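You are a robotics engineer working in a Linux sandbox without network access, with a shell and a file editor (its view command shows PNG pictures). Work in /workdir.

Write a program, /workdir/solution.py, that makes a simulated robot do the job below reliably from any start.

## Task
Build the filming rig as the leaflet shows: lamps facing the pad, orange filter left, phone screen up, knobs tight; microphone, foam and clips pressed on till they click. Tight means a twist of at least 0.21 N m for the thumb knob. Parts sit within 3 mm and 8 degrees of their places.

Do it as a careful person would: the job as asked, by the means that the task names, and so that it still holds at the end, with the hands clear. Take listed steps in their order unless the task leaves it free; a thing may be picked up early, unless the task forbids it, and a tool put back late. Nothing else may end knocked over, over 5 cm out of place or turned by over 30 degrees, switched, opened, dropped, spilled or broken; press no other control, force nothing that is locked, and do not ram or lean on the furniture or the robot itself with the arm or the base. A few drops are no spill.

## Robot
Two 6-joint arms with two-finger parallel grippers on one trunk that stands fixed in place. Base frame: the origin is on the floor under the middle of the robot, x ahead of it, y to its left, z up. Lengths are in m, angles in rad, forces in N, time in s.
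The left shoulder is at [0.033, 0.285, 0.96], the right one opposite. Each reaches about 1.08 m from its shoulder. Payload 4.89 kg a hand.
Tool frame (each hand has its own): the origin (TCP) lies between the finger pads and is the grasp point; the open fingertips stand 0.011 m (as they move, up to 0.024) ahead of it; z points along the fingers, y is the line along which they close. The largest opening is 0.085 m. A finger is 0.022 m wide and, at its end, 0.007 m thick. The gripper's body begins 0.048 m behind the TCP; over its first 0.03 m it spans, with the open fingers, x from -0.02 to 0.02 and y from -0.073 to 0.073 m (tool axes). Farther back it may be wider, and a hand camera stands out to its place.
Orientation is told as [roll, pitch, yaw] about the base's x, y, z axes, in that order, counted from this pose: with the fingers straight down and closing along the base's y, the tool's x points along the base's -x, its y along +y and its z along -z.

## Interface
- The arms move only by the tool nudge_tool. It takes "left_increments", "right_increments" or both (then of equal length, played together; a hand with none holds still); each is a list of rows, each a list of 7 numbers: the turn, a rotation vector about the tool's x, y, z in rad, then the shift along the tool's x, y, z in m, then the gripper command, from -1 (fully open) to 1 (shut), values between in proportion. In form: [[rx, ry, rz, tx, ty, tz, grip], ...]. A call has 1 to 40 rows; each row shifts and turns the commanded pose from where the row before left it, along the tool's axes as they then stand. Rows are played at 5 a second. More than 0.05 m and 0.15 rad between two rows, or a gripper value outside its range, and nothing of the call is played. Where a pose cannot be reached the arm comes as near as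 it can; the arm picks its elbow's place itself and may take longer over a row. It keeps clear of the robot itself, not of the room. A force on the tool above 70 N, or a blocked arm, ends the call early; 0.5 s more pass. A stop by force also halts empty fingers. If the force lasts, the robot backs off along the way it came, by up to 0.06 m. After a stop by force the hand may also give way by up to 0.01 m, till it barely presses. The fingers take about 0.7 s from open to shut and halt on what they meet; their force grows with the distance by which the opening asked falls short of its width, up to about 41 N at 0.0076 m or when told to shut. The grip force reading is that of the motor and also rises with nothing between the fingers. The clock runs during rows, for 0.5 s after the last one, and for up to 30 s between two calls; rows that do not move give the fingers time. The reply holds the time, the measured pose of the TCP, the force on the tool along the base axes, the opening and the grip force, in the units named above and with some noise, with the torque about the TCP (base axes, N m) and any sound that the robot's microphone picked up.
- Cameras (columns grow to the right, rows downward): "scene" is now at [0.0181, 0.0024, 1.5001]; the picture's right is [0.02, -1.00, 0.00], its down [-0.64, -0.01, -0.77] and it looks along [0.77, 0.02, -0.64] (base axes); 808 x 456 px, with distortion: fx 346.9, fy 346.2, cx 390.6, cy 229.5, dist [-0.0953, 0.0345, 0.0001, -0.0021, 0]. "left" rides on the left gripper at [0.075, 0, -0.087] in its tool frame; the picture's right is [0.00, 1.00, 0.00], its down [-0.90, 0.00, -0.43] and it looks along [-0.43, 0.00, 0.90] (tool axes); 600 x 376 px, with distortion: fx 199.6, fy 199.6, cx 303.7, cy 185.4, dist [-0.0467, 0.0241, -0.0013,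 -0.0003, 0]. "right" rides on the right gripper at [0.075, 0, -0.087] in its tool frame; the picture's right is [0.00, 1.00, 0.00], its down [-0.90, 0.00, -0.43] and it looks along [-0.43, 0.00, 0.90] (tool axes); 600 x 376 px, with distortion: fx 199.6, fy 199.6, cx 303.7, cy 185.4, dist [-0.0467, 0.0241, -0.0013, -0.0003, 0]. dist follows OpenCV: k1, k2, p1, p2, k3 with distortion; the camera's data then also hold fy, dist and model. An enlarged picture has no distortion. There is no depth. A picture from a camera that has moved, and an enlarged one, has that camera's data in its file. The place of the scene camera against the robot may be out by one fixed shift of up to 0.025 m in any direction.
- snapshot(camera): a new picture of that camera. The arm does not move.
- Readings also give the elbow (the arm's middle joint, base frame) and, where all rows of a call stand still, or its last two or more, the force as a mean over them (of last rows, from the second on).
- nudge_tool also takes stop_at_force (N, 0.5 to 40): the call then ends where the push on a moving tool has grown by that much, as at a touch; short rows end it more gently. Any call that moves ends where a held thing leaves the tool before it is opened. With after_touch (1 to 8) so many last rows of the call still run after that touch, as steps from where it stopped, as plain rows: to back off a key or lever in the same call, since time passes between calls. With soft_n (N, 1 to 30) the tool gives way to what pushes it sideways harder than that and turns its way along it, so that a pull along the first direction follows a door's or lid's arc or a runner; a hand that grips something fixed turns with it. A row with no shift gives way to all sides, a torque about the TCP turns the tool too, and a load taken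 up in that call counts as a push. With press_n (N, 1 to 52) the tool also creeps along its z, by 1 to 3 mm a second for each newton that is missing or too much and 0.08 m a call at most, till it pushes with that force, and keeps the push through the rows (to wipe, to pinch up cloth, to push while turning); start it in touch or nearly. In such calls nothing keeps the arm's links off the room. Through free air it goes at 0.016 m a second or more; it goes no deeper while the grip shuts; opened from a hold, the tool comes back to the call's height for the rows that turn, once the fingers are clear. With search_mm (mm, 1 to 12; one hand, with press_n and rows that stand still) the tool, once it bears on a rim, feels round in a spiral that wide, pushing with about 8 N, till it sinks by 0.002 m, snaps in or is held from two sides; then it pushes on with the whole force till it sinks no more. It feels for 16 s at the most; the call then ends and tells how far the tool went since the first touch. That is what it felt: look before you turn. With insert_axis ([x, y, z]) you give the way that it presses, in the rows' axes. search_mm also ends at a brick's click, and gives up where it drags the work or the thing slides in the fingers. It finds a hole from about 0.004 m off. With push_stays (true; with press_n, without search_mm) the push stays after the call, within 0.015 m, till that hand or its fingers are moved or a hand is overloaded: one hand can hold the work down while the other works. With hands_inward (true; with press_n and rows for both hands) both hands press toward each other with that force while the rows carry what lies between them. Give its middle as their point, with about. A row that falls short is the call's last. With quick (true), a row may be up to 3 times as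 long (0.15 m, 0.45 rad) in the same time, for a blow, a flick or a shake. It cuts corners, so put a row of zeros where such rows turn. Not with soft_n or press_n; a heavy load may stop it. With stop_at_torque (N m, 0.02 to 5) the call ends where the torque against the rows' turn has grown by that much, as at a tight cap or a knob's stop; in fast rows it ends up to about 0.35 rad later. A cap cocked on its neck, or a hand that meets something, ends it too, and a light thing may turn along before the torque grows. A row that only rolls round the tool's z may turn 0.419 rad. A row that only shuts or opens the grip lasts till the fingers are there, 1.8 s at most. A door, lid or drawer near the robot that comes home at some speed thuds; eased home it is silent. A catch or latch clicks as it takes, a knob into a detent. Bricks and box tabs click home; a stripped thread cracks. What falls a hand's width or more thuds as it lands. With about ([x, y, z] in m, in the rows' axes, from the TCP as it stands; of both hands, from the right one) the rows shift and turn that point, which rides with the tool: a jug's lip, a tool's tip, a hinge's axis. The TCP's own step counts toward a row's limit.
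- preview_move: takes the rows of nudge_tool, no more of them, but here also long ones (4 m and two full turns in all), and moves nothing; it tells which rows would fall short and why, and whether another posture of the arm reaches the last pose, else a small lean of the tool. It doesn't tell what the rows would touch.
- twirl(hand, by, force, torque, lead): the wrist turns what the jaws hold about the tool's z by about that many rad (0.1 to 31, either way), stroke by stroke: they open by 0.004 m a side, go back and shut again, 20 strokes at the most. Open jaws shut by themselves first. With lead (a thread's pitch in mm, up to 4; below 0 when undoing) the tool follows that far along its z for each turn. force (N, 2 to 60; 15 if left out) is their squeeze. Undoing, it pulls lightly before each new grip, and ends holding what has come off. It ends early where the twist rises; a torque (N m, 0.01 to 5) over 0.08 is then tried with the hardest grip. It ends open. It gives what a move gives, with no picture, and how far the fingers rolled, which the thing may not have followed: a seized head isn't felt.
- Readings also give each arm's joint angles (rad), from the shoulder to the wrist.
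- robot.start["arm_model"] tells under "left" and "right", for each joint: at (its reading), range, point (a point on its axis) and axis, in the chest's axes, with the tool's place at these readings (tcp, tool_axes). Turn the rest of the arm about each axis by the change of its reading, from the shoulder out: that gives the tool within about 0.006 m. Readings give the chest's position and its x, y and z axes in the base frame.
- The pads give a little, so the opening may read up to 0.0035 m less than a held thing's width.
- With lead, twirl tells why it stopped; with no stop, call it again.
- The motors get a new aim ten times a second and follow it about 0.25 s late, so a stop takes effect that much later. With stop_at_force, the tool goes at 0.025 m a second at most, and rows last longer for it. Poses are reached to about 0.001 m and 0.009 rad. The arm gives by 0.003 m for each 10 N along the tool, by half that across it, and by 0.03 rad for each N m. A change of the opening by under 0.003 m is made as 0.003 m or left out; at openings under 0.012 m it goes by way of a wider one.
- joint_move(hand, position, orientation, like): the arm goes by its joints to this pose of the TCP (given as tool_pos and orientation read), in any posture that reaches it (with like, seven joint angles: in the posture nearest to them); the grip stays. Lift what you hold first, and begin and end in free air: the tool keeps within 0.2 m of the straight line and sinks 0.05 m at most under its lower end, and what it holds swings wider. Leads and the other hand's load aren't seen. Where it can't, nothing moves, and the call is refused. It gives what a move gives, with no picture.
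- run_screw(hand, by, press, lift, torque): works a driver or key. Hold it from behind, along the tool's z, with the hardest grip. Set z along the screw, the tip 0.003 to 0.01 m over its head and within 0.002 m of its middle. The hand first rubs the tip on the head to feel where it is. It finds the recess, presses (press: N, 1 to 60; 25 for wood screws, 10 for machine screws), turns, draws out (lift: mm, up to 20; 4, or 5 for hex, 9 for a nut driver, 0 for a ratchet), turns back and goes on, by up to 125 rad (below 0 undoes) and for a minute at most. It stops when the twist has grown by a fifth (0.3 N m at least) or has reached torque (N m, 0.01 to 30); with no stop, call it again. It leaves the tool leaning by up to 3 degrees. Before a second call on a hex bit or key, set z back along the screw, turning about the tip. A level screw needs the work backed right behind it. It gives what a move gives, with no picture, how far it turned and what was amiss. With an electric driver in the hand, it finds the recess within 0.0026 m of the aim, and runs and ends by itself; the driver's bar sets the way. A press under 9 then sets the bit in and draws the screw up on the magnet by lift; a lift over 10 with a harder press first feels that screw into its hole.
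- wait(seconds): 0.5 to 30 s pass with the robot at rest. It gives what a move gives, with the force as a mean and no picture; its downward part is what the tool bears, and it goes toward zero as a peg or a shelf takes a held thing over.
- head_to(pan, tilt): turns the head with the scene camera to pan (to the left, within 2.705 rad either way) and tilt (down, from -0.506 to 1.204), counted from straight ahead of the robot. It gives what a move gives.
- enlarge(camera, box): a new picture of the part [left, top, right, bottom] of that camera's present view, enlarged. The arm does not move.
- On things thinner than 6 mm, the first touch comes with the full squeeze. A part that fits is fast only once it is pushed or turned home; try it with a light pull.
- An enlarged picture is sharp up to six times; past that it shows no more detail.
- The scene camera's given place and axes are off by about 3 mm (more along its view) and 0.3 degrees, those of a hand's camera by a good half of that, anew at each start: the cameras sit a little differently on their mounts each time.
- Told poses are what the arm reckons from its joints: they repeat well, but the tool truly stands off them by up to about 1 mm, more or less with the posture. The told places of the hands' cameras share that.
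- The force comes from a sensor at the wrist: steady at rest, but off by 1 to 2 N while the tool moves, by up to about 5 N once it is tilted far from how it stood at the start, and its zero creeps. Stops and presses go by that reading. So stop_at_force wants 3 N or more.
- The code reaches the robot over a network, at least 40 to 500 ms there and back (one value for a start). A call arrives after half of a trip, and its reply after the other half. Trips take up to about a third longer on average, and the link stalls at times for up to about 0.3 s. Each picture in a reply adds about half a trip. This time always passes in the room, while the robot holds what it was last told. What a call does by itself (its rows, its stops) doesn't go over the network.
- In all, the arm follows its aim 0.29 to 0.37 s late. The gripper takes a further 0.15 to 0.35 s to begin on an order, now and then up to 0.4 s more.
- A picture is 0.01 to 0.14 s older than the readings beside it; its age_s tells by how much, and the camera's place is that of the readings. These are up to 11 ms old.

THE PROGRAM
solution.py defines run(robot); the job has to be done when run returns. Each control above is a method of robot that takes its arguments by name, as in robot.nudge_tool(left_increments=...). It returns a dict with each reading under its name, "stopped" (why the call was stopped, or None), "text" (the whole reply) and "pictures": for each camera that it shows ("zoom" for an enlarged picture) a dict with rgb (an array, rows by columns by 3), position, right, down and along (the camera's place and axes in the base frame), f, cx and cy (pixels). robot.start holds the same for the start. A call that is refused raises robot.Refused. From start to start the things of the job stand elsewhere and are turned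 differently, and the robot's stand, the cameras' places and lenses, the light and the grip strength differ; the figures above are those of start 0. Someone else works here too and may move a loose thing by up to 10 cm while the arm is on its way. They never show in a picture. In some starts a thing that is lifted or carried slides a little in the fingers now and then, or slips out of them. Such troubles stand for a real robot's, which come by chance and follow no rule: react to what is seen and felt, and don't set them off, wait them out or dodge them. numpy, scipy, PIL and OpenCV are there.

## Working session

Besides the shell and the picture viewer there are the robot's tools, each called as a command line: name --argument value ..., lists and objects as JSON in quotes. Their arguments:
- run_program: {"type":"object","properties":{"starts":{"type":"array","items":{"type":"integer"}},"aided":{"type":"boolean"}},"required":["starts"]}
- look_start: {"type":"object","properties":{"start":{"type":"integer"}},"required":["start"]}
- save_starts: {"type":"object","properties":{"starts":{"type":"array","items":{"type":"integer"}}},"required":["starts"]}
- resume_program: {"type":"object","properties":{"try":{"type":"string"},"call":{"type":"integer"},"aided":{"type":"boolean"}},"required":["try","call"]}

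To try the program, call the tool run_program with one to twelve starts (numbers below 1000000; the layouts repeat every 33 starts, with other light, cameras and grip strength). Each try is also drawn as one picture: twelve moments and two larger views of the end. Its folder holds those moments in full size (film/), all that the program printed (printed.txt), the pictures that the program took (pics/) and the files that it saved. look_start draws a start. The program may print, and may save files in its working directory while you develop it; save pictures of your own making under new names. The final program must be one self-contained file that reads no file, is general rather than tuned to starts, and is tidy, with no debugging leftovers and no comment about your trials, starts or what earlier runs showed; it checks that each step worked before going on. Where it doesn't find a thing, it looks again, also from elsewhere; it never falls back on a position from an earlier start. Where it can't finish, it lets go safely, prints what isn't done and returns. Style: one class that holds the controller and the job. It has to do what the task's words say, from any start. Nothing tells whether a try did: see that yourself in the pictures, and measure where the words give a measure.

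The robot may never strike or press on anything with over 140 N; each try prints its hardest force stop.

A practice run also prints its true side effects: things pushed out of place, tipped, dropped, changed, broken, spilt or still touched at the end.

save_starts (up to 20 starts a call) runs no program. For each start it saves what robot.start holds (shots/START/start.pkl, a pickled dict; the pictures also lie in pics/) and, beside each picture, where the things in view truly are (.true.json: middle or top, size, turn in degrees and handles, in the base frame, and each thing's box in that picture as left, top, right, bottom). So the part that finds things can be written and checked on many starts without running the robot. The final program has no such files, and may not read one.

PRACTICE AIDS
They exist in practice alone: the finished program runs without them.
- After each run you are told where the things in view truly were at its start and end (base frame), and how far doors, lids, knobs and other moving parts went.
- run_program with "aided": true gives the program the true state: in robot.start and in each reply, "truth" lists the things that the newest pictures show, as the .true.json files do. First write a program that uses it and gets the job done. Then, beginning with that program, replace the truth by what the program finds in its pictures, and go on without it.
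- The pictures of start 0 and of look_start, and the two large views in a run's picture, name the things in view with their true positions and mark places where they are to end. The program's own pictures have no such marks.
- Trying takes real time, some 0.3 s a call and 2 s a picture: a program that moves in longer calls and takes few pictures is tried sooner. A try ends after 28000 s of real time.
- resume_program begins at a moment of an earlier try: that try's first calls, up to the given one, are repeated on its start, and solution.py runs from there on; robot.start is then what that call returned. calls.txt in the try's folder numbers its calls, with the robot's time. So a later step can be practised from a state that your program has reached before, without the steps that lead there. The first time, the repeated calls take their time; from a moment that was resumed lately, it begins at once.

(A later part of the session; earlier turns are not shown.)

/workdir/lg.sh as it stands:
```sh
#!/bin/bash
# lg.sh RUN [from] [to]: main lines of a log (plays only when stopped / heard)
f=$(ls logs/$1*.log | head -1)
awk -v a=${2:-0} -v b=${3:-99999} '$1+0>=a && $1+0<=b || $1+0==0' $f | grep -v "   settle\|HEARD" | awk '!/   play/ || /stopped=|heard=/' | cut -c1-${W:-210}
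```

```bash
cd /workdir; cat src/e_find.py src/f_kinds.py
```

```text
# ---------------------------------------------------------------- finding things

EDGE_WORTH = 10 * MM


def aspect(shape, sight):
    """Evenly drawn samples of the skin and the edges that show from that side, and what each kind adds up to."""
    if sight not in shape.aspects:
        toward = unit(np.array(sight, float))
        front1, front2 = shape.face1 @ toward, shape.face2 @ toward
        outline = (front1 * front2 < 0) | shape.sharp & (np.maximum(front1, front2) > 0.02)
        lengths = shape.pitch * shape.weight * outline * np.linalg.norm(np.cross(shape.tangent, toward), axis=1)
        areas = (1.5 * shape.pitch) ** 2 * np.maximum(shape.skin_normal @ toward, 0)
        drawn = []
        for points, weights in ((shape.skin, areas), (shape.probe, EDGE_WORTH * lengths)):
            front = np.flatnonzero(weights)
            weights[front[hidden(shape, points[front], shape.middle + toward)]] = 0
            drawn += [np.searchsorted(np.cumsum(weights), (0.3 + 0.618034 * np.arange(250)) % 1 * weights.sum()), weights.sum()]
        shape.aspects[sight] = drawn
    return shape.aspects[sight]


def evidence(shape, poses, views, samples=250):
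    """How much of the pictures each pose of the shape accounts for, and the most that it could.

    Matching tones count by their area and matching edges by their length.
    """
    gained, possible, seen = np.zeros((3, len(poses)))
    middles = place(poses, shape.middle)
    for view in views:
        pixels, depth = project(view, middles)
        near = np.flatnonzero(in_frame(view, pixels, -0.6 * view.f * shape.radius / depth[:, None]))
        local = (inv(view.pose) @ poses[near]).astype(np.float32)
        sights = (6 * unit(inv(local)[:, :3, 3] - shape.middle)).round().astype(int)
        _, first, groups = np.unique(sights @ [1, 16, 256], return_index=True, return_inverse=True)
        for group, sight in enumerate(sights[first]):
            members = groups == group
            skin, area, edge, length = aspect(shape, tuple(sight))
            skin, edge = skin[:samples // 2], edge[:samples]
            turn, count = local[members, :3, :3].transpose(1, 0, 2), len(skin)
            x, y, z = turn @ np.vstack([shape.skin[skin], shape.edge[edge]]).T.astype(np.float32) + local[members, :3, 3].T[..., None]
            x, y = x / np.maximum(z, 0.01), y / np.maximum(z, 0.01)
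            column, row = ((view.f * u + (float(middle) + 0.5)).astype(np.int32) for u, middle in zip((x, y), view.centre))
            height, width = view.free.shape
            shown = (column > 0) & (column < width) & (row > 0) & (row < height)
            cells = (row * width + column) * shown
            free = view.free.take(cells) & shown
            dx, dy, dz = turn @ shape.tangent[edge].T.astype(np.float32)
            dx, dy = dx - x[:, count:] * dz, dy - y[:, count:] * dz
            grain = view.grain.reshape(-1, 2).take(cells[:, count:], 0)
            aligned = (grain[..., 0] * (dx * dx - dy * dy) + grain[..., 1] * 2 * dx * dy) / (dx * dx + dy * dy + 1e-6)
            tones = view.tones.take(cells[:, :count] * len(TONES) + shape.skin_tone[skin])
            gained[near[members]] += (area / 50 * np.mean(tones * free[:, :count], 1)
                                      + length * np.mean((aligned - 0.2) * free[:, count:], 1))
            possible[near[members]] += area * shown[:, :count].mean(1) + 0.8 * length * shown[:, count:].mean(1)
            seen[near[members]] += shown.mean(1)
    return gained / (seen + 0.3), possible / (seen + 0.3)


def sampled(views, maps, points):
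    """The mean of the views' maps at the points; zero where no view shows them."""
    total, seen = np.zeros((2,) + points.shape[:-1], np.float32)
    for view, values in zip(views, maps):
        pixels = project(view, points)[0]
        shown = in_frame(view, pixels)
        column, row = pixels[shown].round().astype(int).T
        total[shown] += values[row, column]
        seen += shown
    return total / np.maximum(seen, 1)


def likely_spots(views, tone, size, area, count):
    """Places within the area (lowest and highest x, y) where the views show a patch of that tone and size."""
    cell = 2.5 * MM
    grid = np.stack(np.meshgrid(np.arange(area[0][0], area[1][0], cell), np.arange(area[0][1], area[1][1], cell),
                                [MAT + 0.015], indexing="ij"), -1)[:, :, 0]
    total = sampled(views, [np.maximum(view.tones[..., TONES.index(tone)], 0) / 50 * view.free for view in views], grid)
    total = cv2.GaussianBlur(total, (0, 0), 0.4 * size / cell)
    spots, least = [], max(0.15 * total.max(), 0.002)
    while len(spots) < count and total.max() > least:
        spots.append(grid[np.unravel_index(total.argmax(), total.shape)])
        total[np.linalg.norm(grid - spots[-1], axis=-1) < size] = 0
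    return spots


def wood_border(views, poses, wood, other):
    """How well each pose puts the one row of points on bare wood and their partners on something cooler."""
    warmth = sampled(views, [np.log(view.soft[..., 0] / view.soft[..., 2]) for view in views], place(poses, np.vstack([wood, other])))
    return np.clip(warmth[..., :len(wood)] - warmth[..., len(wood):], -0.05, 0.2).mean(-1)


def tray_pose(views, middle):
    """The pose of the tray of felt that lies somewhere around that middle."""
    border = np.array([p for a in np.linspace(-0.9, 0.9, 6) for s in (-1, 1) for p in ((a, s, 1), (s, a, 1))])
    felt = np.array([0.15, 0.135, 0.008])
    for step, (rows, columns), turn in ((0.008, (15, 21), 0.04), (0.003, (5, 5), 0.015)):
        offsets = step * np.array(list(product(range(-rows, rows + 1), range(-columns, columns + 1), [0])))
        poses = np.concatenate([shifted(np.tile(pose(middle, rot(yaw * Z)), (len(offsets), 1, 1)), offsets)
                                for yaw in np.arange(-0.16, 0.17, turn)])
        best = poses[wood_border(views, poses, border * (felt + [step, step, 0]), border * (felt - [step, step, 0])).argmax()]
        middle = best[:3, 3]
    return best


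def leaflet_pose(views, middle):
    """Where the wood behind the trays gives way to the white foot of the leaflet, or else to what was not seen."""
    poses = np.array([pose(middle + x * X, rot(yaw * Z)) for x in np.arange(0.19, 0.36, 0.004) for yaw in np.arange(-0.26, 0.27, 0.02)])
    foot = np.arange(-0.13, 0.13, 0.004)[:, None] * Y
    return poses[wood_border(views, poses, foot - 0.005 * X, foot + 0.003 * X).argmax()]


def relief(things):
    """A function that gives the height of the table, or of these things on it, under points."""
    def cells(points):
        return np.clip(((points[..., :2] - [0.4, -0.8]) / (2.5 * MM)).astype(np.int32), 0, 639)

    heights = np.full((640, 640), TABLE, np.float32)
    for points in sorted((place(thing.pose, solid) for thing in things for solid in thing.shape.solids), key=lambda p: p[:, 2].max()):
        cv2.fillConvexPoly(heights, cv2.convexHull(cells(points)), points[:, 2].max())
    heights = cv2.erode(heights, np.ones((3, 3))).T
    return lambda points: heights[tuple(np.moveaxis(cells(points), -1, 0))]


def resting(shape, turns, spots, ground):
    """Poses with these rotations that have their middles over the spots and rest at that height or on that relief."""
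    poses = np.tile(np.eye(4), (len(turns), 1, 1))
    poses[:, :3, :3] = turns
    poses[:, :2, 3] = (np.asarray(spots)[..., :3] - turns @ shape.middle)[:, :2]
    if callable(ground):
        points = place(poses, shape.edge[::len(shape.edge) // 90 + 1])
        poses[:, 2, 3] = (ground(points) - points[..., 2]).max(1)
    else:
        poses[:, 2, 3] = ground - (turns[:, 2] @ shape.corners.T).min(1)
    return poses


def ways_to_lie(ups, turns, step):
    """Rotations that bring one of these directions of a shape upward, at every step of the compass that looks different."""
    return np.array([rot(Z * np.radians(yaw)) @ turn_onto(up, Z)
                     for up in ups for yaw in range(0, 360 // turns if abs(up[2]) > 0.99 else 360, step)])


def scatter(shape, poses, steps):
    """The poses, each shifted to every point of a level grid."""
    offsets = max(3 * MM, shape.radius / 15) * np.array([(x, y, 0) for x, y in product(range(-steps, steps + 1), repeat=2)
                                                         if x * x + y * y <= steps * (steps + 1)])
    return shifted(np.repeat(poses[:, None], len(offsets), 1), offsets).reshape(-1, 4, 4)


def distinct(shape, poses, scores, count, apart=None):
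    """The best poses, of which no two are alike."""
    marks = place(poses, shape.middle + shape.radius * np.eye(3))
    scores, chosen = scores.copy(), []
    while len(chosen) < count and scores.max() > -np.inf:
        chosen.append(scores.argmax())
        scores[np.abs(marks - marks[chosen[-1]]).max((1, 2)) < (apart or 0.3 * shape.radius)] = -np.inf
    return poses[chosen]


def climb(shape, poses, views, lean, grounds):
    """Picks the best of many guesses and improves them by random trial, resting at one of these heights or on a relief; gives the best few."""
    random = np.random.default_rng(1)
    scores = np.concatenate([worth(shape, part, views, 40) for part in np.array_split(poses, len(poses) // 20000 + 1)])
    best = np.argsort(-scores)[:3000]
    poses = distinct(shape, poses[best], scores[best], 80)
    stride = max(2.5 * MM, shape.radius / 20)
    for scale, count in ((1, 50), (1, 30), (0.7, 20), (0.5, 15), (0.35, 6), (0.2, 6)):
        tries = 2400 // max(len(poses), 20)
        trial = np.repeat(poses, tries, 0)
        moves = random.normal(size=(len(trial), 6)) * scale * [stride, stride, 0, lean, lean, stride / shape.radius]
        trial = resting(shape, rot(moves[:, 3:]) @ trial[:, :3, :3], place(trial, shape.middle) + moves[:, :3],
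                        grounds if callable(grounds) else random.choice(grounds, len(trial))).reshape(-1, tries, 4, 4)
        trial[:, 0] = poses
        scores = worth(shape, trial.reshape(-1, 4, 4), views, 90).reshape(-1, tries)
        poses = distinct(shape, trial[np.arange(len(poses)), scores.argmax(1)], scores.max(1), count)
    return poses


def worth(shape, poses, views, samples=250):
    """The evidence for each pose beyond what any background gives."""
    gained, possible = evidence(shape, poses, views, samples)
    return gained - 0.1 * possible


def showing(views, shape, T):
    """The views that show most of the shape at that pose."""
    shares = [in_frame(view, project(view, place(T, shape.edge[::5]))[0]).mean() for view in views]
    return [views[k] for k in np.argsort(shares)[::-1][:4] if shares[k] > 0.3 * max(shares)]


def laid_flat(shape, T, ups):
    """The nearest pose with one of these sides straight up, set on the table or a tray if it is that near."""
    up = max((T[:3, :3] @ way for way in ups), key=lambda way: way[2])
    turn = turn_onto(up, Z) @ T[:3, :3]
    T = pose(place(T, shape.middle) - turn @ shape.middle, turn)
    lifts = np.array([TABLE, MAT]) - place(T, shape.corners)[:, 2].min()
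    lift = lifts[np.abs(lifts).argmin()]
    return shifted(T, lift * Z * (abs(lift) < 4 * MM))


def best_fit(shape, guesses, views, ups, lean, grounds):
    """The pose that the views bear out best, starting from the guesses; with its merit."""
    fits = [(guesses[0], 0.0)]
    for T in climb(shape, guesses, views, lean, grounds):
        near = showing(views, shape, T)
        leaning, support = refine(shape, T, near, [0.002, 0.002, 0.003 if callable(grounds) else 0.001] + [0.5 * lean + 0.003] * 2 + [0.05])
        fits.append((leaning, merit(shape, leaning, near, support)))
        flat, support = refine(shape, laid_flat(shape, leaning, ups), near, [0.002, 0.002, 0.0005, 1e-4, 1e-4, 0.05])
        fits.append((flat, 1.1 * merit(shape, flat, near, support)))
    return max(fits, key=lambda fit: fit[1])


def merit(shape, T, views, support):
    """How well a fitted pose does by both tones and sharp edges, from 0 to 1."""
    gained, possible = evidence(shape, T[None], views)
    return np.clip(gained[0] / max(possible[0], 1e-9) + 0.1, 0, 1) ** 0.5 * support


def search(kind, views, spots, steps=5):
    """The best pose of a part of that kind near the spots, and the share of it that the views show."""
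    ups = [Z] if kind.name in ("pad", "phone") else kind.ups
    turns = ways_to_lie(ups, kind.turns, 10 if kind.shape.radius > 0.05 else 15)
    guesses = np.concatenate([resting(kind.shape, turns, spot, np.mean(kind.grounds)) for spot in spots])
    guesses = scatter(kind.shape, guesses, steps * (1 + (len(ups) == 1)))
    return best_fit(kind.shape, guesses, views, all_ups(kind), 0.1 * (kind.name != "base"), kind.grounds)


def rummage(kind, views, spots, spreads, ground):
    """Like search, for a part that may have fallen on other things and lie any way up, about that far from one of the spots."""
    random, turns, guesses = np.random.default_rng(len(spots)), ways_to_lie([Z, -Z, X, -X, Y, -Y], 1, 3), []
    turns = np.repeat(turns, np.where(np.abs(turns[:, 2] @ np.array(all_ups(kind)).T).max(1) > 0.9, 6, 1), 0)
    for _ in range(20):
        picks = random.integers(len(spots), size=10000)
        leans = random.normal(size=(len(picks), 3)) * [1, 1, 0] * random.choice([0, 0.15, 0.5], (len(picks), 1))
        middles = np.array(spots)[picks] + random.normal(size=(len(picks), 3)) * np.array(spreads)[picks, None]
        guesses.append(resting(kind.shape, rot(leans) @ random.choice(turns, len(picks)), middles, ground))
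    return best_fit(kind.shape, np.concatenate(guesses), views, all_ups(kind), 0.1, ground)


def wander(shape, T, views, frame, spread):
    """The likeliest poses of a part that may have shifted and turned from that pose, by about that spread in the frame's axes."""
    random, best = np.random.default_rng(2), T[None]
    for scales, tries, count in (([0.25, 1], 400 * np.count_nonzero(spread), 12), ([0.25], 120, 6), ([0.08], 120, 3)):
        moves = random.normal(size=(tries * len(best), 6)) * spread * random.choice(scales, (tries * len(best), 6))
        motions = np.tile(np.eye(4), (len(moves), 1, 1))
        motions[:, :3, :3], motions[:, :3, 3] = rot(moves[:, 3:]), moves[:, :3]
        trial = np.concatenate([best, frame @ motions @ inv(frame) @ np.repeat(best, tries, 0)])
        best = distinct(shape, trial, worth(shape, trial, views, 120), count, 3 * MM)
    return best


def all_ups(kind):
    return [rot(Z * 2 * np.pi * k / kind.turns) @ up for up in kind.ups for k in range(kind.turns)]


# ---------------------------------------------------------------- kinds of parts and ways to hold them

ROUND = 18
APPROACH, LIFT, HOVER = 0.045, 0.03, 0.006
REGRIP = 1.0
CLICKING, FLAT, LOFTY = ("microphone", "foam", "clip"), ("pad", "bridge", "phone"), ("bridge", "phone")
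KNOB_RIM, KNOB_GAP, STROKE_STEP = 12.5 * MM * Z, 0.044, np.radians(7.5)
THREAD, LEAD, TIGHT = 39.0, 0.19 * MM, 0.31


def like_turns(turns):
    return np.array([pose(turn=rot(Z * 2 * np.pi * k / turns)) for k in range(turns)])


def make_grips(shape, axis, width, centres, turns):
    """Tool poses on a part for jaws that close along that axis, for each of its like turns; with what each costs.

    A grip is the better the more of the pads it uses, the deeper it is and the nearer it is to their and the part's middle.
    """
    width *= MM
    tip = tip_reach(width)
    ahead = -Z if axis is not Z else -X
    signs = (1, -1) if turns % 2 or axis is Z else (1,)
    poses = np.array([pose(np.array(centre) * MM + turn @ [aside * MM, 0, overlap * MM - tip], turn)
                      for sign in signs for tilt in np.radians(np.arange(0, 360, 15))
                      for turn in [rot(axis * tilt) @ np.c_[np.cross(sign * axis, ahead), sign * axis, ahead]]
                      for centre in centres for aside in (-6, 0, 6) for overlap in (-1, 0.5, 2, 3.5, 5, 7, 10, 14)])
    pad = np.array([(x * MM, 0, tip - back * MM) for x in range(-9, 10, 3) for back in np.arange(0.5, 30, 1.5)])
    touching = np.all([gap_to(shape, np.eye(4), place(poses, pad + side * (width / 2 - 0.7 * MM) * Y), 0.0, MM) < 0
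                       for side in (-1, 1)], 0)
    count = np.maximum(touching.sum(1), 1)
    lever = np.sum(place(poses, pad) * touching[..., None], 1) / count[:, None] - shape.middle
    columns = ((tip - pad[:, 2]) * touching).reshape(len(poses), 7, -1).max(2)
    depth = columns.sum(1) / np.maximum(np.count_nonzero(columns, 1), 1)
    cost = (2.8 / np.sqrt(count) + 3 * np.exp(-depth / (6 * MM)) + np.linalg.norm(lever * [30, 30, 2], axis=1)
            + 25 * np.abs(touching @ pad[:, 0]) / count)
    poses, cost = poses[count > 5], cost[count > 5]
    balls = hand_balls(min(width + 4 * MM, FULL_OPEN))
    gaps = gap_to(shape, np.eye(4), place(poses, balls[:, :3]), balls[:, 3], 6 * MM)
    free = (gaps[:, :FINGER_BALLS].min(1) > MM) & (gaps[:, FINGER_BALLS:].min(1) > 2 * MM)
    return like_turns(turns)[:, None] @ poses[free], np.full(free.sum(), width), cost[free]


def part_kinds():
    """What there is to know of each kind of part.

    count: how many there are; turns: how many turns about z look alike; tones: what gives it away;
    ups: which sides may lie upward; stands: which of them it can be put down with;
    jaws: the axes, widths and points by which it can be held.
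    """
    def column(*heights):
        return [(0, 0, z) for z in heights]

    def pairs(z, *places):
        return [(s * x, s * y, z) for x, y in places for s in (-1, 1)]

    gel, rails, arms = [(Y, 34.9, column(32, 39, 46))], pairs(3.75, (0, 26.2)), pairs(3.75, (82, 0), (112, 0))
    table = {
        "base": (1, 1, ["slate"], [Z], [], []),
        "bridge": (1, 2, ["red"], [Z, -Z], [Z],
                   [(Y, 62.8, column(4)), (Y, 10.4, rails), (Y, 26, arms), (Z, 7.5, rails[1:] + arms[1::2] + [(82, 7, 3.75), (82, -7, 3.75)])]),
        "phone": (1, 2, ["black"], [Z, -Z], [Z],
                  [(Y, 56, column(4) + pairs(4, (24, 0), (48, 0))), (Z, 9, [(0, 20, 4.5), (50, 20, 4.5), (50, -20, 4.5)])]),
        "pad": (1, 2, ["red"], [Z, -Z], [Z],
                [(X, 58.2, column(7.5) + pairs(7.5, (0, 22), (0, 44))), (Z, 13, [(20, 0, 6.5), (20, 44, 6.5), (-20, 44, 6.5)])]),
        "orange filter": (1, 2, ["orange"], [Z, X], [X], gel),
        "blue filter": (1, 2, ["blue"], [Z, X], [X], gel),
        "upright": (2, 4, [], [Z, X], [X], [(X, 19.7, column(80, 135))]),
        "microphone": (1, ROUND, ["black"], [Z, X], [], [(X, 17.8, column(55))]),
        "clip": (2, 2, ["yellow"], [Z, -Z, X], [Z, X], [(Y, 71, column(10)), (X, 16, column(16)), (Z, 3.8, column(16.1))]),
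        "foam": (1, ROUND, ["red"], [Z, -Z, X, rot(0.4 * Y) @ -Z], [Z, X], [(X, 30, column(15))]),
        "battery": (2, 2, ["green"], [Z, -Z, X, Y], [Z, X, Y],
                    [(X, 10.8, column(19, 32)), (Y, 26.7, column(19, 32)), (Z, 37.8, column(18.9))]),
        "lamp": (2, 1, ["hole", "dark", "yellow"], [Z, -Z, X, -X, Y, -Y], [Z, X],
                 [(Y, 39.7, [(-3, 0, 25), (-3, 0, 38)]), (X, 32.3, [(0.15, -14, 36), (0.15, 14, 36)])]),
        "knob": (2, ROUND, ["hole", "dark"], [Z, -Z, X], [Z, X], [(X, 31.8, column(12.5))]),
    }
    grounds = {"base": [TABLE], "bridge": [TABLE, MAT, MAT + 0.01], "phone": [TABLE, MAT, MAT + 0.008]}
    shapes, kinds = part_shapes(), {}
    for name, (count, turns, tones, ups, stands, jaws) in table.items():
        kind = kinds[name] = Record(name=name, shape=shapes[name], count=count, turns=turns, tones=tones, ups=ups,
                                    stands=stands, grounds=grounds.get(name, [TABLE, MAT]))
        if jaws:
            grips, widths, costs = zip(*[make_grips(kind.shape, *jaw, turns) for jaw in jaws])
            kind.grips, kind.widths = np.concatenate(grips, 1), np.concatenate(widths)
            kind.costs = np.concatenate(costs) - min(map(np.min, costs))
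    return kinds


def leaflet_steps():
    """The leaflet's steps; each is a list of places that may be filled in any order.

    A place has the kind of its part, the place that it is built on, its pose there, and the way from that pose
    to where the part is free. A flat part is held to its full depth, so it has to be let go a little above its seat.
    """
    def spot(name, kind, host, at, way, yaw=0, drop=0):
        return Record(name=name, kind=kind, host=host, at=pose(np.array(at) * MM, rot(Z * yaw)), way=np.array(way) * MM,
                      drop=drop * MM * Z, slack=(5 if kind in CLICKING else 2 + 0.6 * drop) * MM, posts=[], part=None, fast=False)

    sides = SIDE.items()
    base = spot("base", "base", None, (0, 0, 0), (0, 0, 0))
    microphone = spot("microphone", "microphone", base, (*RING_AT, 10), (0, 0, 15))
    lamps = [spot(f"{side} lamp", "lamp", base, (s * SHOE_AT[0], SHOE_AT[1], 8.4), (0, -27, 0), np.pi * (s > 0)) for side, s in sides]
    uprights = [spot(f"{side} upright", "upright", base, (s * SOCKET_AT[0], SOCKET_AT[1], 9.8), (0, 0, 29.7)) for side, s in sides]
    bridge = spot("bridge", "bridge", base, (0, SOCKET_AT[1], 160), (0, 0, 21.5))
    bridge.posts = uprights
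    return [[base], [spot("pad", "pad", base, (*PAD_AT, 9), (0, 0, 3), drop=1.5)], [microphone],
            [spot("foam", "foam", microphone, (0, 0, 70), (0, 0, 18))], lamps,
            [spot(f"{side} battery", "battery", lamp, (-6, 0, 26), (0, 0, 23)) for side, lamp in zip(SIDE, lamps)],
            [spot(kind, kind, lamp, (12.15, 0, 12), (0, 0, 37)) for kind, lamp in zip(("orange filter", "blue filter"), lamps)],
            uprights, [bridge],
            [spot(f"{side} knob", "knob", upright, (0, 0, 165.2), (0, 0, 7)) for side, upright in zip(SIDE, uprights)],
            [spot("phone", "phone", bridge, (0, 0, 6), (0, 0, 6.3), drop=3.5)],
            [spot(f"{side} clip", "clip", bridge, (40 * s, 0, 3), (0, 0, 12.5)) for side, s in sides]]


def part_balls(shape, hold):
    """Small balls on a part's edges and skin, in the frame that the part has this pose in."""
    points = np.vstack([shape.edge[::len(shape.edge) // 70 + 1], shape.skin[::len(shape.skin) // 50 + 1]])
    return np.c_[place(hold, points), np.zeros(len(points))]


def ease(hand, kind, T, ways):
    """What each grip on a part at that pose costs that hand, as far as reach and tilt tell; the hand must also go these ways."""
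    tools = T @ kind.grips
    costs = np.full(tools.shape[:2], np.inf)
    upper = tools[..., 2, 2] < -0.3
    room = np.min([reach_room(hand, shifted(tools[upper], way)) for way in ways], 0)
    tilt = np.arccos(np.clip(-tools[upper][:, 2, 2], -1, 1))
    costs[upper] = np.where(room > 0.002, 0.7 * tilt ** 2 + 0.3 * np.clip(1 - room / 0.025, 0, 1), np.inf)
    return costs + kind.costs / 2


def tipped(shape, T, turn):
    """The pose after a turn, given as a rotation vector, about the lowest corner; of several, the one that it tips toward."""
    corners = place(T, shape.corners)
    return moved_by(T, np.r_[0 * Z, turn], corners[(corners @ (0.1 * np.cross(turn, Z) - Z)).argmax()])


def upper_end(kind, T):
    """No cost for the grips near the top of a leaning part, which can then sink past the hand; else no end of it."""
    return np.where((T @ kind.grips)[..., 2, 3] > place(T, kind.shape.corners)[:, 2].max() - 0.015, 0, np.inf)


def headroom(kind, T):
    """No cost for the grips that keep the hand above the ground that a part at that pose lies on; else no end of it."""
    tools, ground = T @ kind.grips, min(place(T, kind.shape.corners)[:, 2].min(), MAT)
    costs = np.zeros(tools.shape[:2])
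    for width in np.unique(kind.widths):
        balls, rows = hand_balls(width), tools[:, kind.widths == width, 2]
        lowest = (rows[..., :3] @ balls[:, :3].T - balls[:, 3]).min(-1) + rows[..., 3]
        costs[:, kind.widths == width] = np.where(lowest > ground + 0.9 * MM, 0, np.inf)
    return costs


def cheapest(costs, extra, goals):
    """The cheapest chain of moves from state 0 to one of so many states after it, given the costs by hand, state and grip.

    Gives its cost and its moves as (hand, grip, from, to).
    """
    left = np.full(len(extra), np.inf)
    left[1:goals + 1] = extra[1:goals + 1]
    for _ in range(3):
        held = (costs + left[:, None]).min(1)
        left = np.minimum(left, (costs + held[:, None]).min((0, 2)) + extra)
    moves, state = [], 0
    while not 0 < state <= goals and left[0] < np.inf:
        hand, grip = np.unravel_index((costs[:, state] + (costs + left[:, None]).min(1)).argmin(), costs[:, 0].shape)
        moves.append((hand, grip, state, (costs[hand, :, grip] + left).argmin()))
        state = moves[-1][3]
    return left[0], moves
```

```bash
cd /workdir; cat src/c_vision.py src/d_arm.py; cat ed.py | head -40; cat sm.py | head -60
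```

```text
# ---------------------------------------------------------------- pictures

def project(view, points):
    """Pixels and depths of points in an undistorted view."""
    local = (points - view.pose[:3, 3]) @ view.pose[:3, :3]
    depth = np.maximum(local[..., 2], 1e-3)
    return local[..., :2] / depth[..., None] * view.f + view.centre, depth


def in_frame(view, pixels, border=2):
    height, width = view.rgb.shape[:2]
    inside = (pixels > border) & (pixels + border < np.array([width - 1, height - 1], np.float32))
    return inside[..., 0] & inside[..., 1]


def unblocked(view, points, others):
    """Which points none of the other things, given as (shape, pose), hide."""
    eye, free = view.pose[:3, 3], np.ones(len(points), bool)
    if not len(points):
        return free
    middle = points.mean(0)
    spread, sight = np.linalg.norm(points - middle, axis=1).max(), eye - middle
    for shape, T in list(others) + view.blockers:
        offset = place(T, shape.middle) - middle
        if np.linalg.norm(offset - sight * np.clip(offset @ sight / (sight @ sight), 0, 1)) < shape.radius + spread:
            back = inv(T)
            free &= ~hidden(shape, place(back, points), place(back, eye), -0.2 * MM)
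    return free


def visible_edges(shape, T, view, others=(), most=None):
    """Indices of the edge samples that the view shows."""
    eye = place(inv(T), view.pose[:3, 3])
    sight = unit(eye - shape.edge)
    front1, front2 = np.sum(sight * shape.face1, 1), np.sum(sight * shape.face2, 1)
    shown = np.where(shape.sharp, np.maximum(front1, front2) > 0.02, front1 * front2 < 0)
    index = np.flatnonzero(shown & (np.abs(np.sum(sight * shape.tangent, 1)) < 0.97))
    index = index[in_frame(view, project(view, place(T, shape.edge[index]))[0], 4)]
    if most and len(index) > most:
        index = index[np.linspace(0, len(index) - 1, most).astype(int)]
    index = index[~hidden(shape, shape.probe[index], eye)]
    return index[unblocked(view, place(T, shape.edge[index]), others)]


def edge_profiles(shape, T, view, reach, others):
    """Looks across each model edge that the view shows, that far, for sharp edges in the picture; soft shadows count little.

    Gives the edges' points, their directions across, and for each step of one grain that way an edge's strength and exact offset.
    """
    index = visible_edges(shape, T, view, others, 400)
    if len(index) < 3:
        return []
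    points, tangents = place(T, shape.edge[index]), shape.tangent[index] @ T[:3, :3].T
    normals, (pixels, depth) = unit(np.cross(points - view.pose[:3, 3], tangents)), project(view, points)
    grain = depth / view.f
    across, along = (project(view, points + grain[:, None] * way)[0] - pixels for way in (normals, tangents))
    count = int(reach / np.median(grain)) + 10
    steps = np.arange(-count, count + 1)
    grid = pixels[:, None] + steps[:, None] * across[:, None]
    levels = sum(cv2.remap(view.sharp, (grid + slide * unit(along)[:, None]).astype(np.float32), None, cv2.INTER_LINEAR,
                           borderMode=cv2.BORDER_REPLICATE)
                 for slide in np.linspace(-1, 1, 4) * max(2, 0.8 * MM / np.median(grain)))
    change = np.gradient(levels, axis=1)
    slope = np.linalg.norm(change, axis=2)
    contrast = (slope - np.linalg.norm(cv2.GaussianBlur(change, (17, 1), 4), axis=2)) / levels.mean(2)
    before, after = np.roll(slope, 1, 1), np.roll(slope, -1, 1)
    strength = np.sqrt(np.clip((contrast - 0.004) / 0.03, 0, 1)) * ((slope >= before) & (slope > after) & (np.abs(steps) < count - 3))
    offset = steps + 0.5 * (after - before) / np.maximum(2 * slope - before - after, 1e-3)
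    return [Record(points=points, normals=normals, grain=grain, weight=shape.weight[index], strength=strength,
                   offset=offset * grain[:, None])]


def moved_by(T, move, pivot):
    """The pose after a shift and a turn about the pivot, given as six numbers."""
    return pose(pivot + move[:3], rot(move[3:])) @ shifted(T, -pivot)


def vote(profiles, pivot, spread):
    """The move that brings most model edges onto edges of the pictures; the spread's columns span the likely moves."""
    random, best = np.random.default_rng(3), np.zeros((1, 6))
    for blur, scale, tries, count in ((0.7 * MM, 1.2, 2000, 12), (0.45 * MM, 0.35, 100, 5), (0.3 * MM, 0.12, 100, 1)):
        moves = np.vstack([best, np.repeat(best, tries, 0) + scale * random.normal(size=(tries * len(best), 6))])
        scores = -0.006 * sum(p.weight.sum() for p in profiles) * np.sum(moves ** 2, 1)
        for p in profiles:
            width, size = max(blur / np.median(p.grain), 0.8), p.strength.shape[1]
            fits = np.minimum(2.5 * width * cv2.GaussianBlur(p.strength, (2 * int(3 * width) + 1, 1), width), 1)
            J = np.c_[p.normals, np.cross(p.points - pivot, p.normals)] @ spread / p.grain[:, None]
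            cells = np.clip(moves.astype(np.float32) @ J.T.astype(np.float32) + size / 2, 0, size - 1).astype(np.int32)
            scores += fits.take(cells + size * np.arange(len(J), dtype=np.int32)) @ p.weight.astype(np.float32)
        best = moves[np.argsort(-scores)[:count]]
    return spread @ best[0]


def refine(shape, T, views, sigma, others=(), axes=np.eye(3), pivot=None):
    """Fits the pose to the edges in the views; sigma is its freedom (three shifts, three turns about the pivot, in axes).

    Gives the pose and the share of the model's edges that the pictures confirm.
    """
    prior, pivot = T, shape.middle if pivot is None else pivot
    spread = np.kron(np.eye(2), axes) * sigma
    stiffness = np.linalg.inv(spread @ spread.T)
    for number, reach in enumerate((3 * max(sigma[:3]), 1.2 * MM, 0.7 * MM, 0.5 * MM)):
        profiles = [p for view in views for p in edge_profiles(shape, T, view, reach, others)]
        if sum(len(p.points) for p in profiles) < 8:
            return T, 0.0
        if not number:
            T = moved_by(T, vote(profiles, place(T, pivot), spread), place(T, pivot))
            continue
        for p in profiles:
            picks = (p.strength * np.exp(-0.7 * (p.offset / np.maximum(reach, 2 * p.grain[:, None])) ** 2)).argmax(1)
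            p.offset, p.strength = (values[np.arange(len(picks)), picks] for values in (p.offset, p.strength))
        points, normals, grain, weight, strength, offset = map(np.concatenate, zip(*[vars(p).values() for p in profiles]))
        middle, noise, move = place(T, pivot), np.hypot(0.15 * MM, 0.5 * grain), np.zeros(6)
        J = np.c_[normals, np.cross(points - middle, normals)]
        drift = np.r_[middle - place(prior, pivot), rotvec(T[:3, :3] @ prior[:3, :3].T)]
        for _ in range(4):
            trust = weight * strength / (1 + ((offset - J @ move) / np.maximum(0.4 * reach, noise)) ** 2) ** 2 / (4 * noise) ** 2
            move = np.linalg.solve(J.T @ (J * trust[:, None]) + stiffness, J.T @ (trust * offset) - stiffness @ drift)
        T = moved_by(T, move, middle)
    return T, np.sum(weight * strength * (np.abs(offset - J @ move) < 3 * noise)) / weight.sum()


def insight(shape, T, view, others, pivot):
    """How firmly the edges near the pivot that a view would show pin the pose down (shifts, then turns about the pivot)."""
    index = visible_edges(shape, T, view, others)
    points = place(T, shape.edge[index])
    rays = points - view.pose[:3, 3]
    normals = unit(np.cross(rays, shape.tangent[index] @ T[:3, :3].T))
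    noise = np.linalg.norm(rays, axis=1) / 80 * np.hypot(1, np.linalg.norm(points - pivot, axis=1) / 0.04)
    J = np.c_[normals, np.cross(points - pivot, normals)] * (shape.weight[index] / noise)[:, None]
    return J.T @ J


def tone_maps(level):
    """How well each pixel fits each of the TONES: 50 for a good fit, -50 for none."""
    def within(value, low, high, blur):
        return np.clip(np.minimum(value - low, high - value) / blur, -1, 1)

    red, blue = (np.log((level[..., k] - 10) / (level[..., 1] - 10)) for k in (0, 2))
    light = level.max(2) - 20
    light /= max(np.percentile(light, 80), 120)
    grey = np.minimum(within(red, -0.3, 0.16, 0.06), within(blue, -0.1, 0.4, 0.06))
    cool = np.minimum(within(blue - red, 0.02, 0.7, 0.1), within(light, 0.25, 9, 0.15))
    ripple = cv2.blur(np.abs(level[..., 1] / cv2.GaussianBlur(level[..., 1], (0, 0), 2) - 1), (5, 5))
    smooth = np.maximum(within(cv2.erode(ripple, np.ones((7, 7))), -9, 0.012, 0.005), -0.5)
    fits = {
        "red": (within(red, 0.36, 9, 0.12), within(blue, -0.35, 9, 0.1)),
        "orange": (within(red, 0.33, 1.1, 0.1), within(blue, -9, -0.55, 0.15)),
        "yellow": (within(red + blue, -9, -0.22, 0.15), within(red, -0.12, 0.33, 0.06)),
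        "green": (within(red, -9, -0.22, 0.12), within(blue, -9, 0.0, 0.06)),
        "blue": (within(red, -9, -0.36, 0.12), within(blue, 0.05, 9, 0.06)),
        "white": (within(red - blue, -0.15, 0.14, 0.08), within(red, -0.1, 0.1, 0.06), 0.6 * within(light, 0.4, 9, 0.4)),
        "dark": (grey, np.maximum(within(light, -9, 0.7, 0.3), -0.3), smooth),
        "black": (grey, within(light, -9, 0.42, 0.25)),
        "hole": (2 * within(light, -9, 0.2, 0.12),),
        "slate": (cool,),
        "felt": (cool,),
        "brass": (within(red - blue, 0.15, 9, 0.15),),
        "steel": (0.3 * within(red - blue, -0.3, 0.35, 0.1),),
    }
    return (50 * np.stack([np.min(fits[tone], 0) for tone in TONES], -1)).astype(np.int8)


def grain_map(level):
    """The direction of clear edges at each pixel, as cosine and sine of twice its angle, weighted from 0 to 1."""
    dx, dy = (cv2.Sobel(level, -1, k, 1 - k) / level.mean(2, keepdims=True) / 8 for k in (1, 0))
    xx, yy, xy = (dx * dx).sum(2), (dy * dy).sum(2), (dx * dy).sum(2)
    grain = cv2.GaussianBlur(np.dstack([yy - xx, -2 * xy]), (0, 0), 1.2)
    grain /= np.maximum(np.linalg.norm(grain, axis=2), cv2.GaussianBlur(xx + yy, (0, 0), 4) + 0.002)[..., None]
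    return grain


def make_view(picture, camera, blockers=()):
    """An undistorted picture with its camera's pose, prepared for matching."""
    level = picture["rgb"].astype(np.float32) + 20
    view = Record(rgb=picture["rgb"], pose=camera, f=float(picture["f"]), centre=np.array([picture["cx"], picture["cy"]]) - 0.5,
                  sharp=cv2.GaussianBlur(level, (0, 0), 0.7), soft=cv2.GaussianBlur(level, (0, 0), 1.5),
                  blockers=list(blockers), free=np.ones(level.shape[:2], np.uint8))
    view.tones, view.grain = tone_maps(view.sharp), grain_map(view.sharp)
    for shape, T in blockers:
        cover(view, shape.solids, T)
    return view


def copies(views):
    """The same views, to be covered apart from them."""
    return [Record(**{**vars(view), "free": view.free.copy()}) for view in views]


def cover(view, solids, T):
    """Marks the pixels that these solids account for."""
    for points in solids:
        pixels, depth = project(view, place(T, points))
        if np.sum(depth > 0.02) > 2:
            cv2.fillConvexPoly(view.free, cv2.convexHull(pixels[depth > 0.02].round().astype(np.int32)), 0)


def told_pose(picture):
    axes = np.array([picture["right"], picture["down"], picture["along"]], float).T
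    return pose(picture["position"], Rotation.from_matrix(axes).as_matrix())


# ---------------------------------------------------------------- arms and hands

SIDE = {"left": -1.0, "right": 1.0}
SHOULDER = np.array([0.06, -0.42, 0.96])
UPPER_ARM, FOREARM, OFFSET, WRIST, HAND = 0.425, 0.392, 0.134, 0.1, 0.242
FULL_OPEN = 0.085


def joints_of(hand, T):
    """Elbow-up joint angles for tool poses, and the wrist's distance from the shoulder."""
    mirror = np.array([1, SIDE[hand], 1])
    x, z = T[..., :3, 0] * mirror, T[..., :3, 2] * mirror
    wrist = T[..., :3, 3] * mirror - SHOULDER - HAND * z
    q1 = np.arctan2(wrist[..., 1], wrist[..., 0]) - np.arcsin(np.minimum(OFFSET / np.hypot(wrist[..., 0], wrist[..., 1]), 1))
    out = np.stack([np.cos(q1), np.sin(q1), 0 * q1], -1)
    inward = np.cross(Z, out)
    link = unit(np.cross(z, inward))
    end = wrist - WRIST * link
    ahead, up = np.sum(end * out, -1), end[..., 2]
    stretch = np.hypot(ahead, up)
    q3 = np.arccos(np.clip((stretch ** 2 - UPPER_ARM ** 2 - FOREARM ** 2) / (2 * UPPER_ARM * FOREARM), -1, 1))
    q2 = np.arctan2(ahead, up) - np.arctan2(FOREARM * np.sin(q3), UPPER_ARM + FOREARM * np.cos(q3))
    q4 = q2 + q3 + np.pi / 2 - np.arctan2(np.sum(link * out, -1), link[..., 2])
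    q6 = np.arctan2(np.sum(np.cross(x, link) * z, -1), -np.sum(link * x, -1))
    return np.stack([q1, q2, q3, q4, angle(z, -inward), q6], -1), stretch


def arm_at(hand, q):
    """Tool poses for joint angles, and the centres of balls that cover the arm's links."""
    q1, q2, q3, q4, q5, q6 = (q[..., k, None] for k in range(6))
    out = np.concatenate([np.cos(q1), np.sin(q1), 0 * q1], -1)
    inward = np.cross(Z, out)

    def slope(a):
        return np.sin(a) * out + np.cos(a) * Z

    elbow = SHOULDER + UPPER_ARM * slope(q2)
    end = elbow + FOREARM * slope(q2 + q3)
    link = slope(q2 + q3 - q4 + np.pi / 2)
    knuckle = end + OFFSET * inward
    wrist = knuckle + WRIST * link
    z = np.sin(q5) * slope(q2 + q3 - q4 + np.pi) - np.cos(q5) * inward
    x = -np.cos(q6) * link - np.sin(q6) * np.cross(z, link)
    mirror = np.array([1, SIDE[hand], 1])
    T = np.zeros(q.shape[:-1] + (4, 4))
    T[..., :3, :] = np.stack([x * mirror, np.cross(z * mirror, x * mirror), z * mirror, (wrist + HAND * z) * mirror], -1)
    T[..., 3, 3] = 1
    balls = [end + (elbow - end) * k for k in (0, 0.15, 0.3, 0.5)] + [end - 0.03 * inward, end + 0.06 * inward]
    balls += [knuckle - 0.02 * link, knuckle + 0.04 * link, wrist - 0.02 * z, wrist + 0.04 * z]
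    return T, np.stack(balls, -2) * mirror


LINK_RADIUS = 0.068


def reach_room(hand, T):
    """How far tool poses are from the limits of the arm, in m or its like (below zero: beyond)."""
    q, stretch = joints_of(hand, T)
    return np.min([0.812 - stretch, stretch - 0.3, 0.15 * (3.0 - np.abs(q[..., 5])),
                   0.15 * (1.2 - np.abs(q[..., 4] - np.pi / 2))], 0)


def tip_reach(opening):
    """How far the fingertips stand ahead of the tool's origin."""
    return np.sqrt(0.0575 ** 2 - (opening / 2 - 0.0055) ** 2) - 0.033


def hand_balls(opening):
    """Balls (x, y, z, radius) that cover the hand; the first FINGER_BALLS are its fingertips."""
    half, tip = opening / 2 / MM, tip_reach(opening) / MM
    finger = [(x, half + y, tip - z, 0) for x, z in ((-10, 0), (0, 0), (10, 0), (-11, 2), (11, 2)) for y in (0, 7.3)]
    finger += [(x, half + 3.7, tip - z, 3.7) for x in (-7.3, 0, 7.3) for z in (4, 11, 18, 26, 33)]
    finger += [(x, half + 9.5, tip - z, 4) for x in (-3.5, 3.5) for z in (12, 21, 30)]
    inner, outer = np.array([half + 7.5, tip - 45]), np.array([half + 24, tip - 51])
    links = [(x, *(inner + k * ([13, -89] - inner)), 8) for x in (-11, 0, 11) for k in (0, 0.3, 0.6)]
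    links += [(x, *(outer + k * ([64, -70 - 0.26 * opening / MM] - outer)), 9)
              for x in (-6, 6) for k in (0, 0.25, 0.5, 0.75, 1)]
    links += [(0, half + 14, tip - 42, 9), (0, 45, -92, 14)]
    fingers = [(x, s * y, z, r) for group in (finger, links) for s in (-1, 1) for x, y, z, r in group]
    body = [(0, y, z, r) for y, z, r in ((-10, -70, 21), (10, -70, 21), (-18, -92, 28), (18, -92, 28))]
    body += [(0, 0, z, 42) for z in (-125, -150, -175)] + [(-38, y, z, 19) for y in (-8, 8) for z in (-98, -116)]
    body += [(84, 0, -106, 25), (60, 0, -118, 12)]
    return np.array(fingers + body) * MM


FINGER_BALLS = 62


def line(A, B, step=0.02):
    """Poses on the straight way from A to B, without A."""
    shift, turn = B[:3, 3] - A[:3, 3], rotvec(B[:3, :3] @ A[:3, :3].T)
    count = int(max(np.linalg.norm(shift) / step, np.linalg.norm(turn) / (5 * step))) + 1
    return np.array([pose(A[:3, 3] + k * shift, rot(k * turn) @ A[:3, :3]) for k in np.arange(1, count + 1) / count])


def path(stops, step):
    """Poses on the straight ways from stop to stop, without the first."""
    return np.concatenate([line(A, B, step) for A, B in zip(stops, stops[1:])])


def swing(hand, A, B):
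    """Poses on the way from A to B by the joints, without A; it starts and ends gently."""
    qa, qb = joints_of(hand, A)[0], joints_of(hand, B)[0]
    probe = arm_at(hand, np.linspace(qa, qb, 21))[0]
    steps = inv(probe[:-1]) @ probe[1:]
    count = int(26 * max(np.linalg.norm(steps[:, :3, 3], axis=1).max() / 0.045,
                         np.linalg.norm(rotvec(steps[:, :3, :3]), axis=1).max() / 0.14)) + 1
    share = np.arange(1, count + 1) / count
    share -= 0.045 * np.sin(2 * np.pi * share)
    return np.concatenate([arm_at(hand, qa + share[:-1, None] * (qb - qa))[0], B[None]])


def raised(hand, T, height):
    """The pose that much higher, drawn in toward the shoulder as far as reach demands."""
    inward = unit((SHOULDER * [1, SIDE[hand], 1] - T[:3, 3]) * [1, 1, 0])
    options = np.array([shifted(T, height * Z + back * inward) for back in np.arange(0, 0.3, 0.01)])
    return options[np.argmax(reach_room(hand, options) >= min(0.004, reach_room(hand, T)))]


def gap_to(shape, T, points, radii, far=0.05):
    """The distance of each ball from a thing, counted up to far."""
    local = place(inv(T), points)
    gaps = np.linalg.norm(np.maximum(np.maximum(shape.low - local, local - shape.high), 0), axis=-1) - radii
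    near = gaps < far
    outside = np.concatenate([depths(shape, batch).min(-1) for batch in np.array_split(local[near], near.sum() // 2000 + 1)])
    exact = outside - np.broadcast_to(radii, gaps.shape)[near]
    gaps[near] = np.where(outside > 0, np.maximum(exact, gaps[near]), exact)
    return np.minimum(gaps, far)
import re,glob
def _where(test):
    hits=[p for p in sorted(glob.glob('/workdir/src/*.py')) if test(open(p).read())]
    return hits[0] if len(hits)==1 else None
def sub(*pairs):
    """replaces unique texts anywhere in src; reports and goes on where it can't"""
    for a,b in zip(pairs[::2],pairs[1::2]):
        p=_where(lambda s:a in s)
        if not p or open(p).read().count(a)!=1: print('!! NOT REPLACED:',a[:150]); continue
        s=open(p).read(); open(p,'w').write(s.replace(a,b))
def fn(name,text):
    """replaces the function or method of that name"""
    pat=r'(?m)^( *)def '+name+r'\('; p=_where(lambda s:re.search(pat,s))
    if not p: print('!! NO FUNCTION',name); return
    s=open(p).read(); m=re.search(pat,s)
    e=re.search(r'\n\n+(?= {0,%d}\S)'%len(m[1]),s[m.end():])
    end=m.end()+e.start() if e else len(s.rstrip('\n'))
    open(p,'w').write(s[:m.start()]+text.strip('\n')+s[end:] if text.strip() else s[:m.start()]+s[end:].lstrip('\n'))
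"""sm.py RUN: anomalies of all logs of a run"""
import sys,glob,re
def nums(s): return [float(x) for x in re.findall(r'-?\d+\.?\d*',s)]
for f in sorted(glob.glob(f'/workdir/logs/{sys.argv[1]}*.log'),key=lambda f:(f.split('_')[0],int(f.split('start')[1][:-4]))):
    L=open(f).read().splitlines(); out=[]; kind=''; res=0; tries=0
    for l in L:
        m=re.match(r'\s*(\d+)\s+(\d+) +(.*)',l)
        if not m: out.append(l[:160]); continue
        n,t=m[1],m[3]; bad=False
        if t.startswith('PLAN'): kind=t[5:].split(' 0.')[0].split(' 1.')[0][:14]; bad=not re.search(r'(left|right) 1 tilt',t)
        elif t.startswith(('TROUBLE','PUT','Traceback')): bad=True
        elif t.startswith('inspect'):
            v=nums(t.split(' d [')[1]); bad=nums(t)[0]<.7 or max(map(abs,v[:3]))>9
        elif t.startswith('pick'): v=nums(t.split('support')[1]); bad=v[0]<.7 or max(map(abs,v[1:4]))>2.5
        elif t.startswith('holder'): bad=False
        elif t.startswith('hold'): v=nums(t.split(' d [')[1]); bad=nums(t)[0]<.78 or max(map(abs,v[:3]))>1.5 or max(map(abs,v[3:6]))>2
        elif t.startswith('host'): v=nums(t.split('support')[1]); bad=v[0]<.65 or max(map(abs,v[1:4]))>2.5
        elif t.startswith('IN '): v=nums(t); bad=v[0]>(4.9 if kind[:4] in('micr','foam') or 'cli' in kind else 1.9) and (kind[:4]!='foam' or 'searched' in t); t=t.split(' r [')[0]
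        elif t.startswith('RESULT'): v=nums(t); res+=1; bad=v[1]<.65 or max(map(abs,v[2:5]))>1.6 or v[5]>2.5
        elif t.startswith('PUSHED'): bad=nums(t)[0]>24
        elif t.startswith('base'): bad=nums(t)[0]<.7
        elif t.startswith('stock'): bad=len(t)<25 or int(n)>45
        elif t.startswith('play'):
            h=re.search(r'heard=(.*?)( \w+=|$)',t); s=re.search(r'stopped=(.*)',t)
            bad=bool(h and not re.fullmatch(r"[\[\]' ]*(a )?(snap|click)[^,]*",h[1])) or bool(s and 'FORCE' not in s[1] and 'torque' not in s[1] and 'it sank' not in s[1])
            t=re.sub(r'{.*} miss .* F ','F ',t)
        if bad: out.append(f'{n} [{kind}] '+re.sub(r' +',' ',t)[:int(sys.argv[2]) if len(sys.argv)>2 else 140])
    p=f.replace('logs','runs')[:-4]+'/printed.txt'
    try: p=open(p).read().strip()[-100:]
    except OSError: p='(running)'
    print('==',f.split('/')[-1][:-4],'results',res,'|',' '.join(L[-1].split()[:2]),L[-1].split('real')[-1] if 'real' in L[-1] else '','|',p)
    lim=int(sys.argv[3]) if len(sys.argv)>3 else 22
    for o in out[:lim]: print('  ',o)
    if len(out)>lim: print('   ... %d more'%(len(out)-lim))
```

```bash
cd /workdir; W=220 ./lg.sh 027_start13 0 100000 | grep -v "   play\|settle" | head -90
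```

```text
   0     0 ==== checkpoint base real 16 cpu 7 MB 187
   3    14 calibrate right 0.88 [-0.98 -0.01 -1.07]
  23    55 calibrate left 0.91 [ 0.21 -1.11 -1.35]
  34    70 TROUBLE no free way for the arm
  34    70 ==== checkpoint base real 77 cpu 16 MB 363
  34    70 TROUBLE no free way for the arm
  34    70 ==== checkpoint base real 77 cpu 17 MB 363
  34    70 TROUBLE no free way for the arm
  34    70 ==== checkpoint base real 78 cpu 17 MB 363
  34    70 TROUBLE no free way for the arm
  34    70 ==== checkpoint base real 79 cpu 17 MB 363
  34    70 TROUBLE no free way for the arm
  34    70 ==== checkpoint base real 80 cpu 18 MB 363
  34    70 TROUBLE no free way for the arm
  34    70 ==== checkpoint base real 81 cpu 18 MB 363
  34    70 TROUBLE no free way for the arm
  34    70 ==== checkpoint base real 84 cpu 19 MB 363
  34    70 TROUBLE no free way for the arm
  34    70 ==== checkpoint base real 86 cpu 19 MB 363
  34    70 TROUBLE no free way for the arm
  35    82 ==== checkpoint end real 91 cpu 20 MB 363
```

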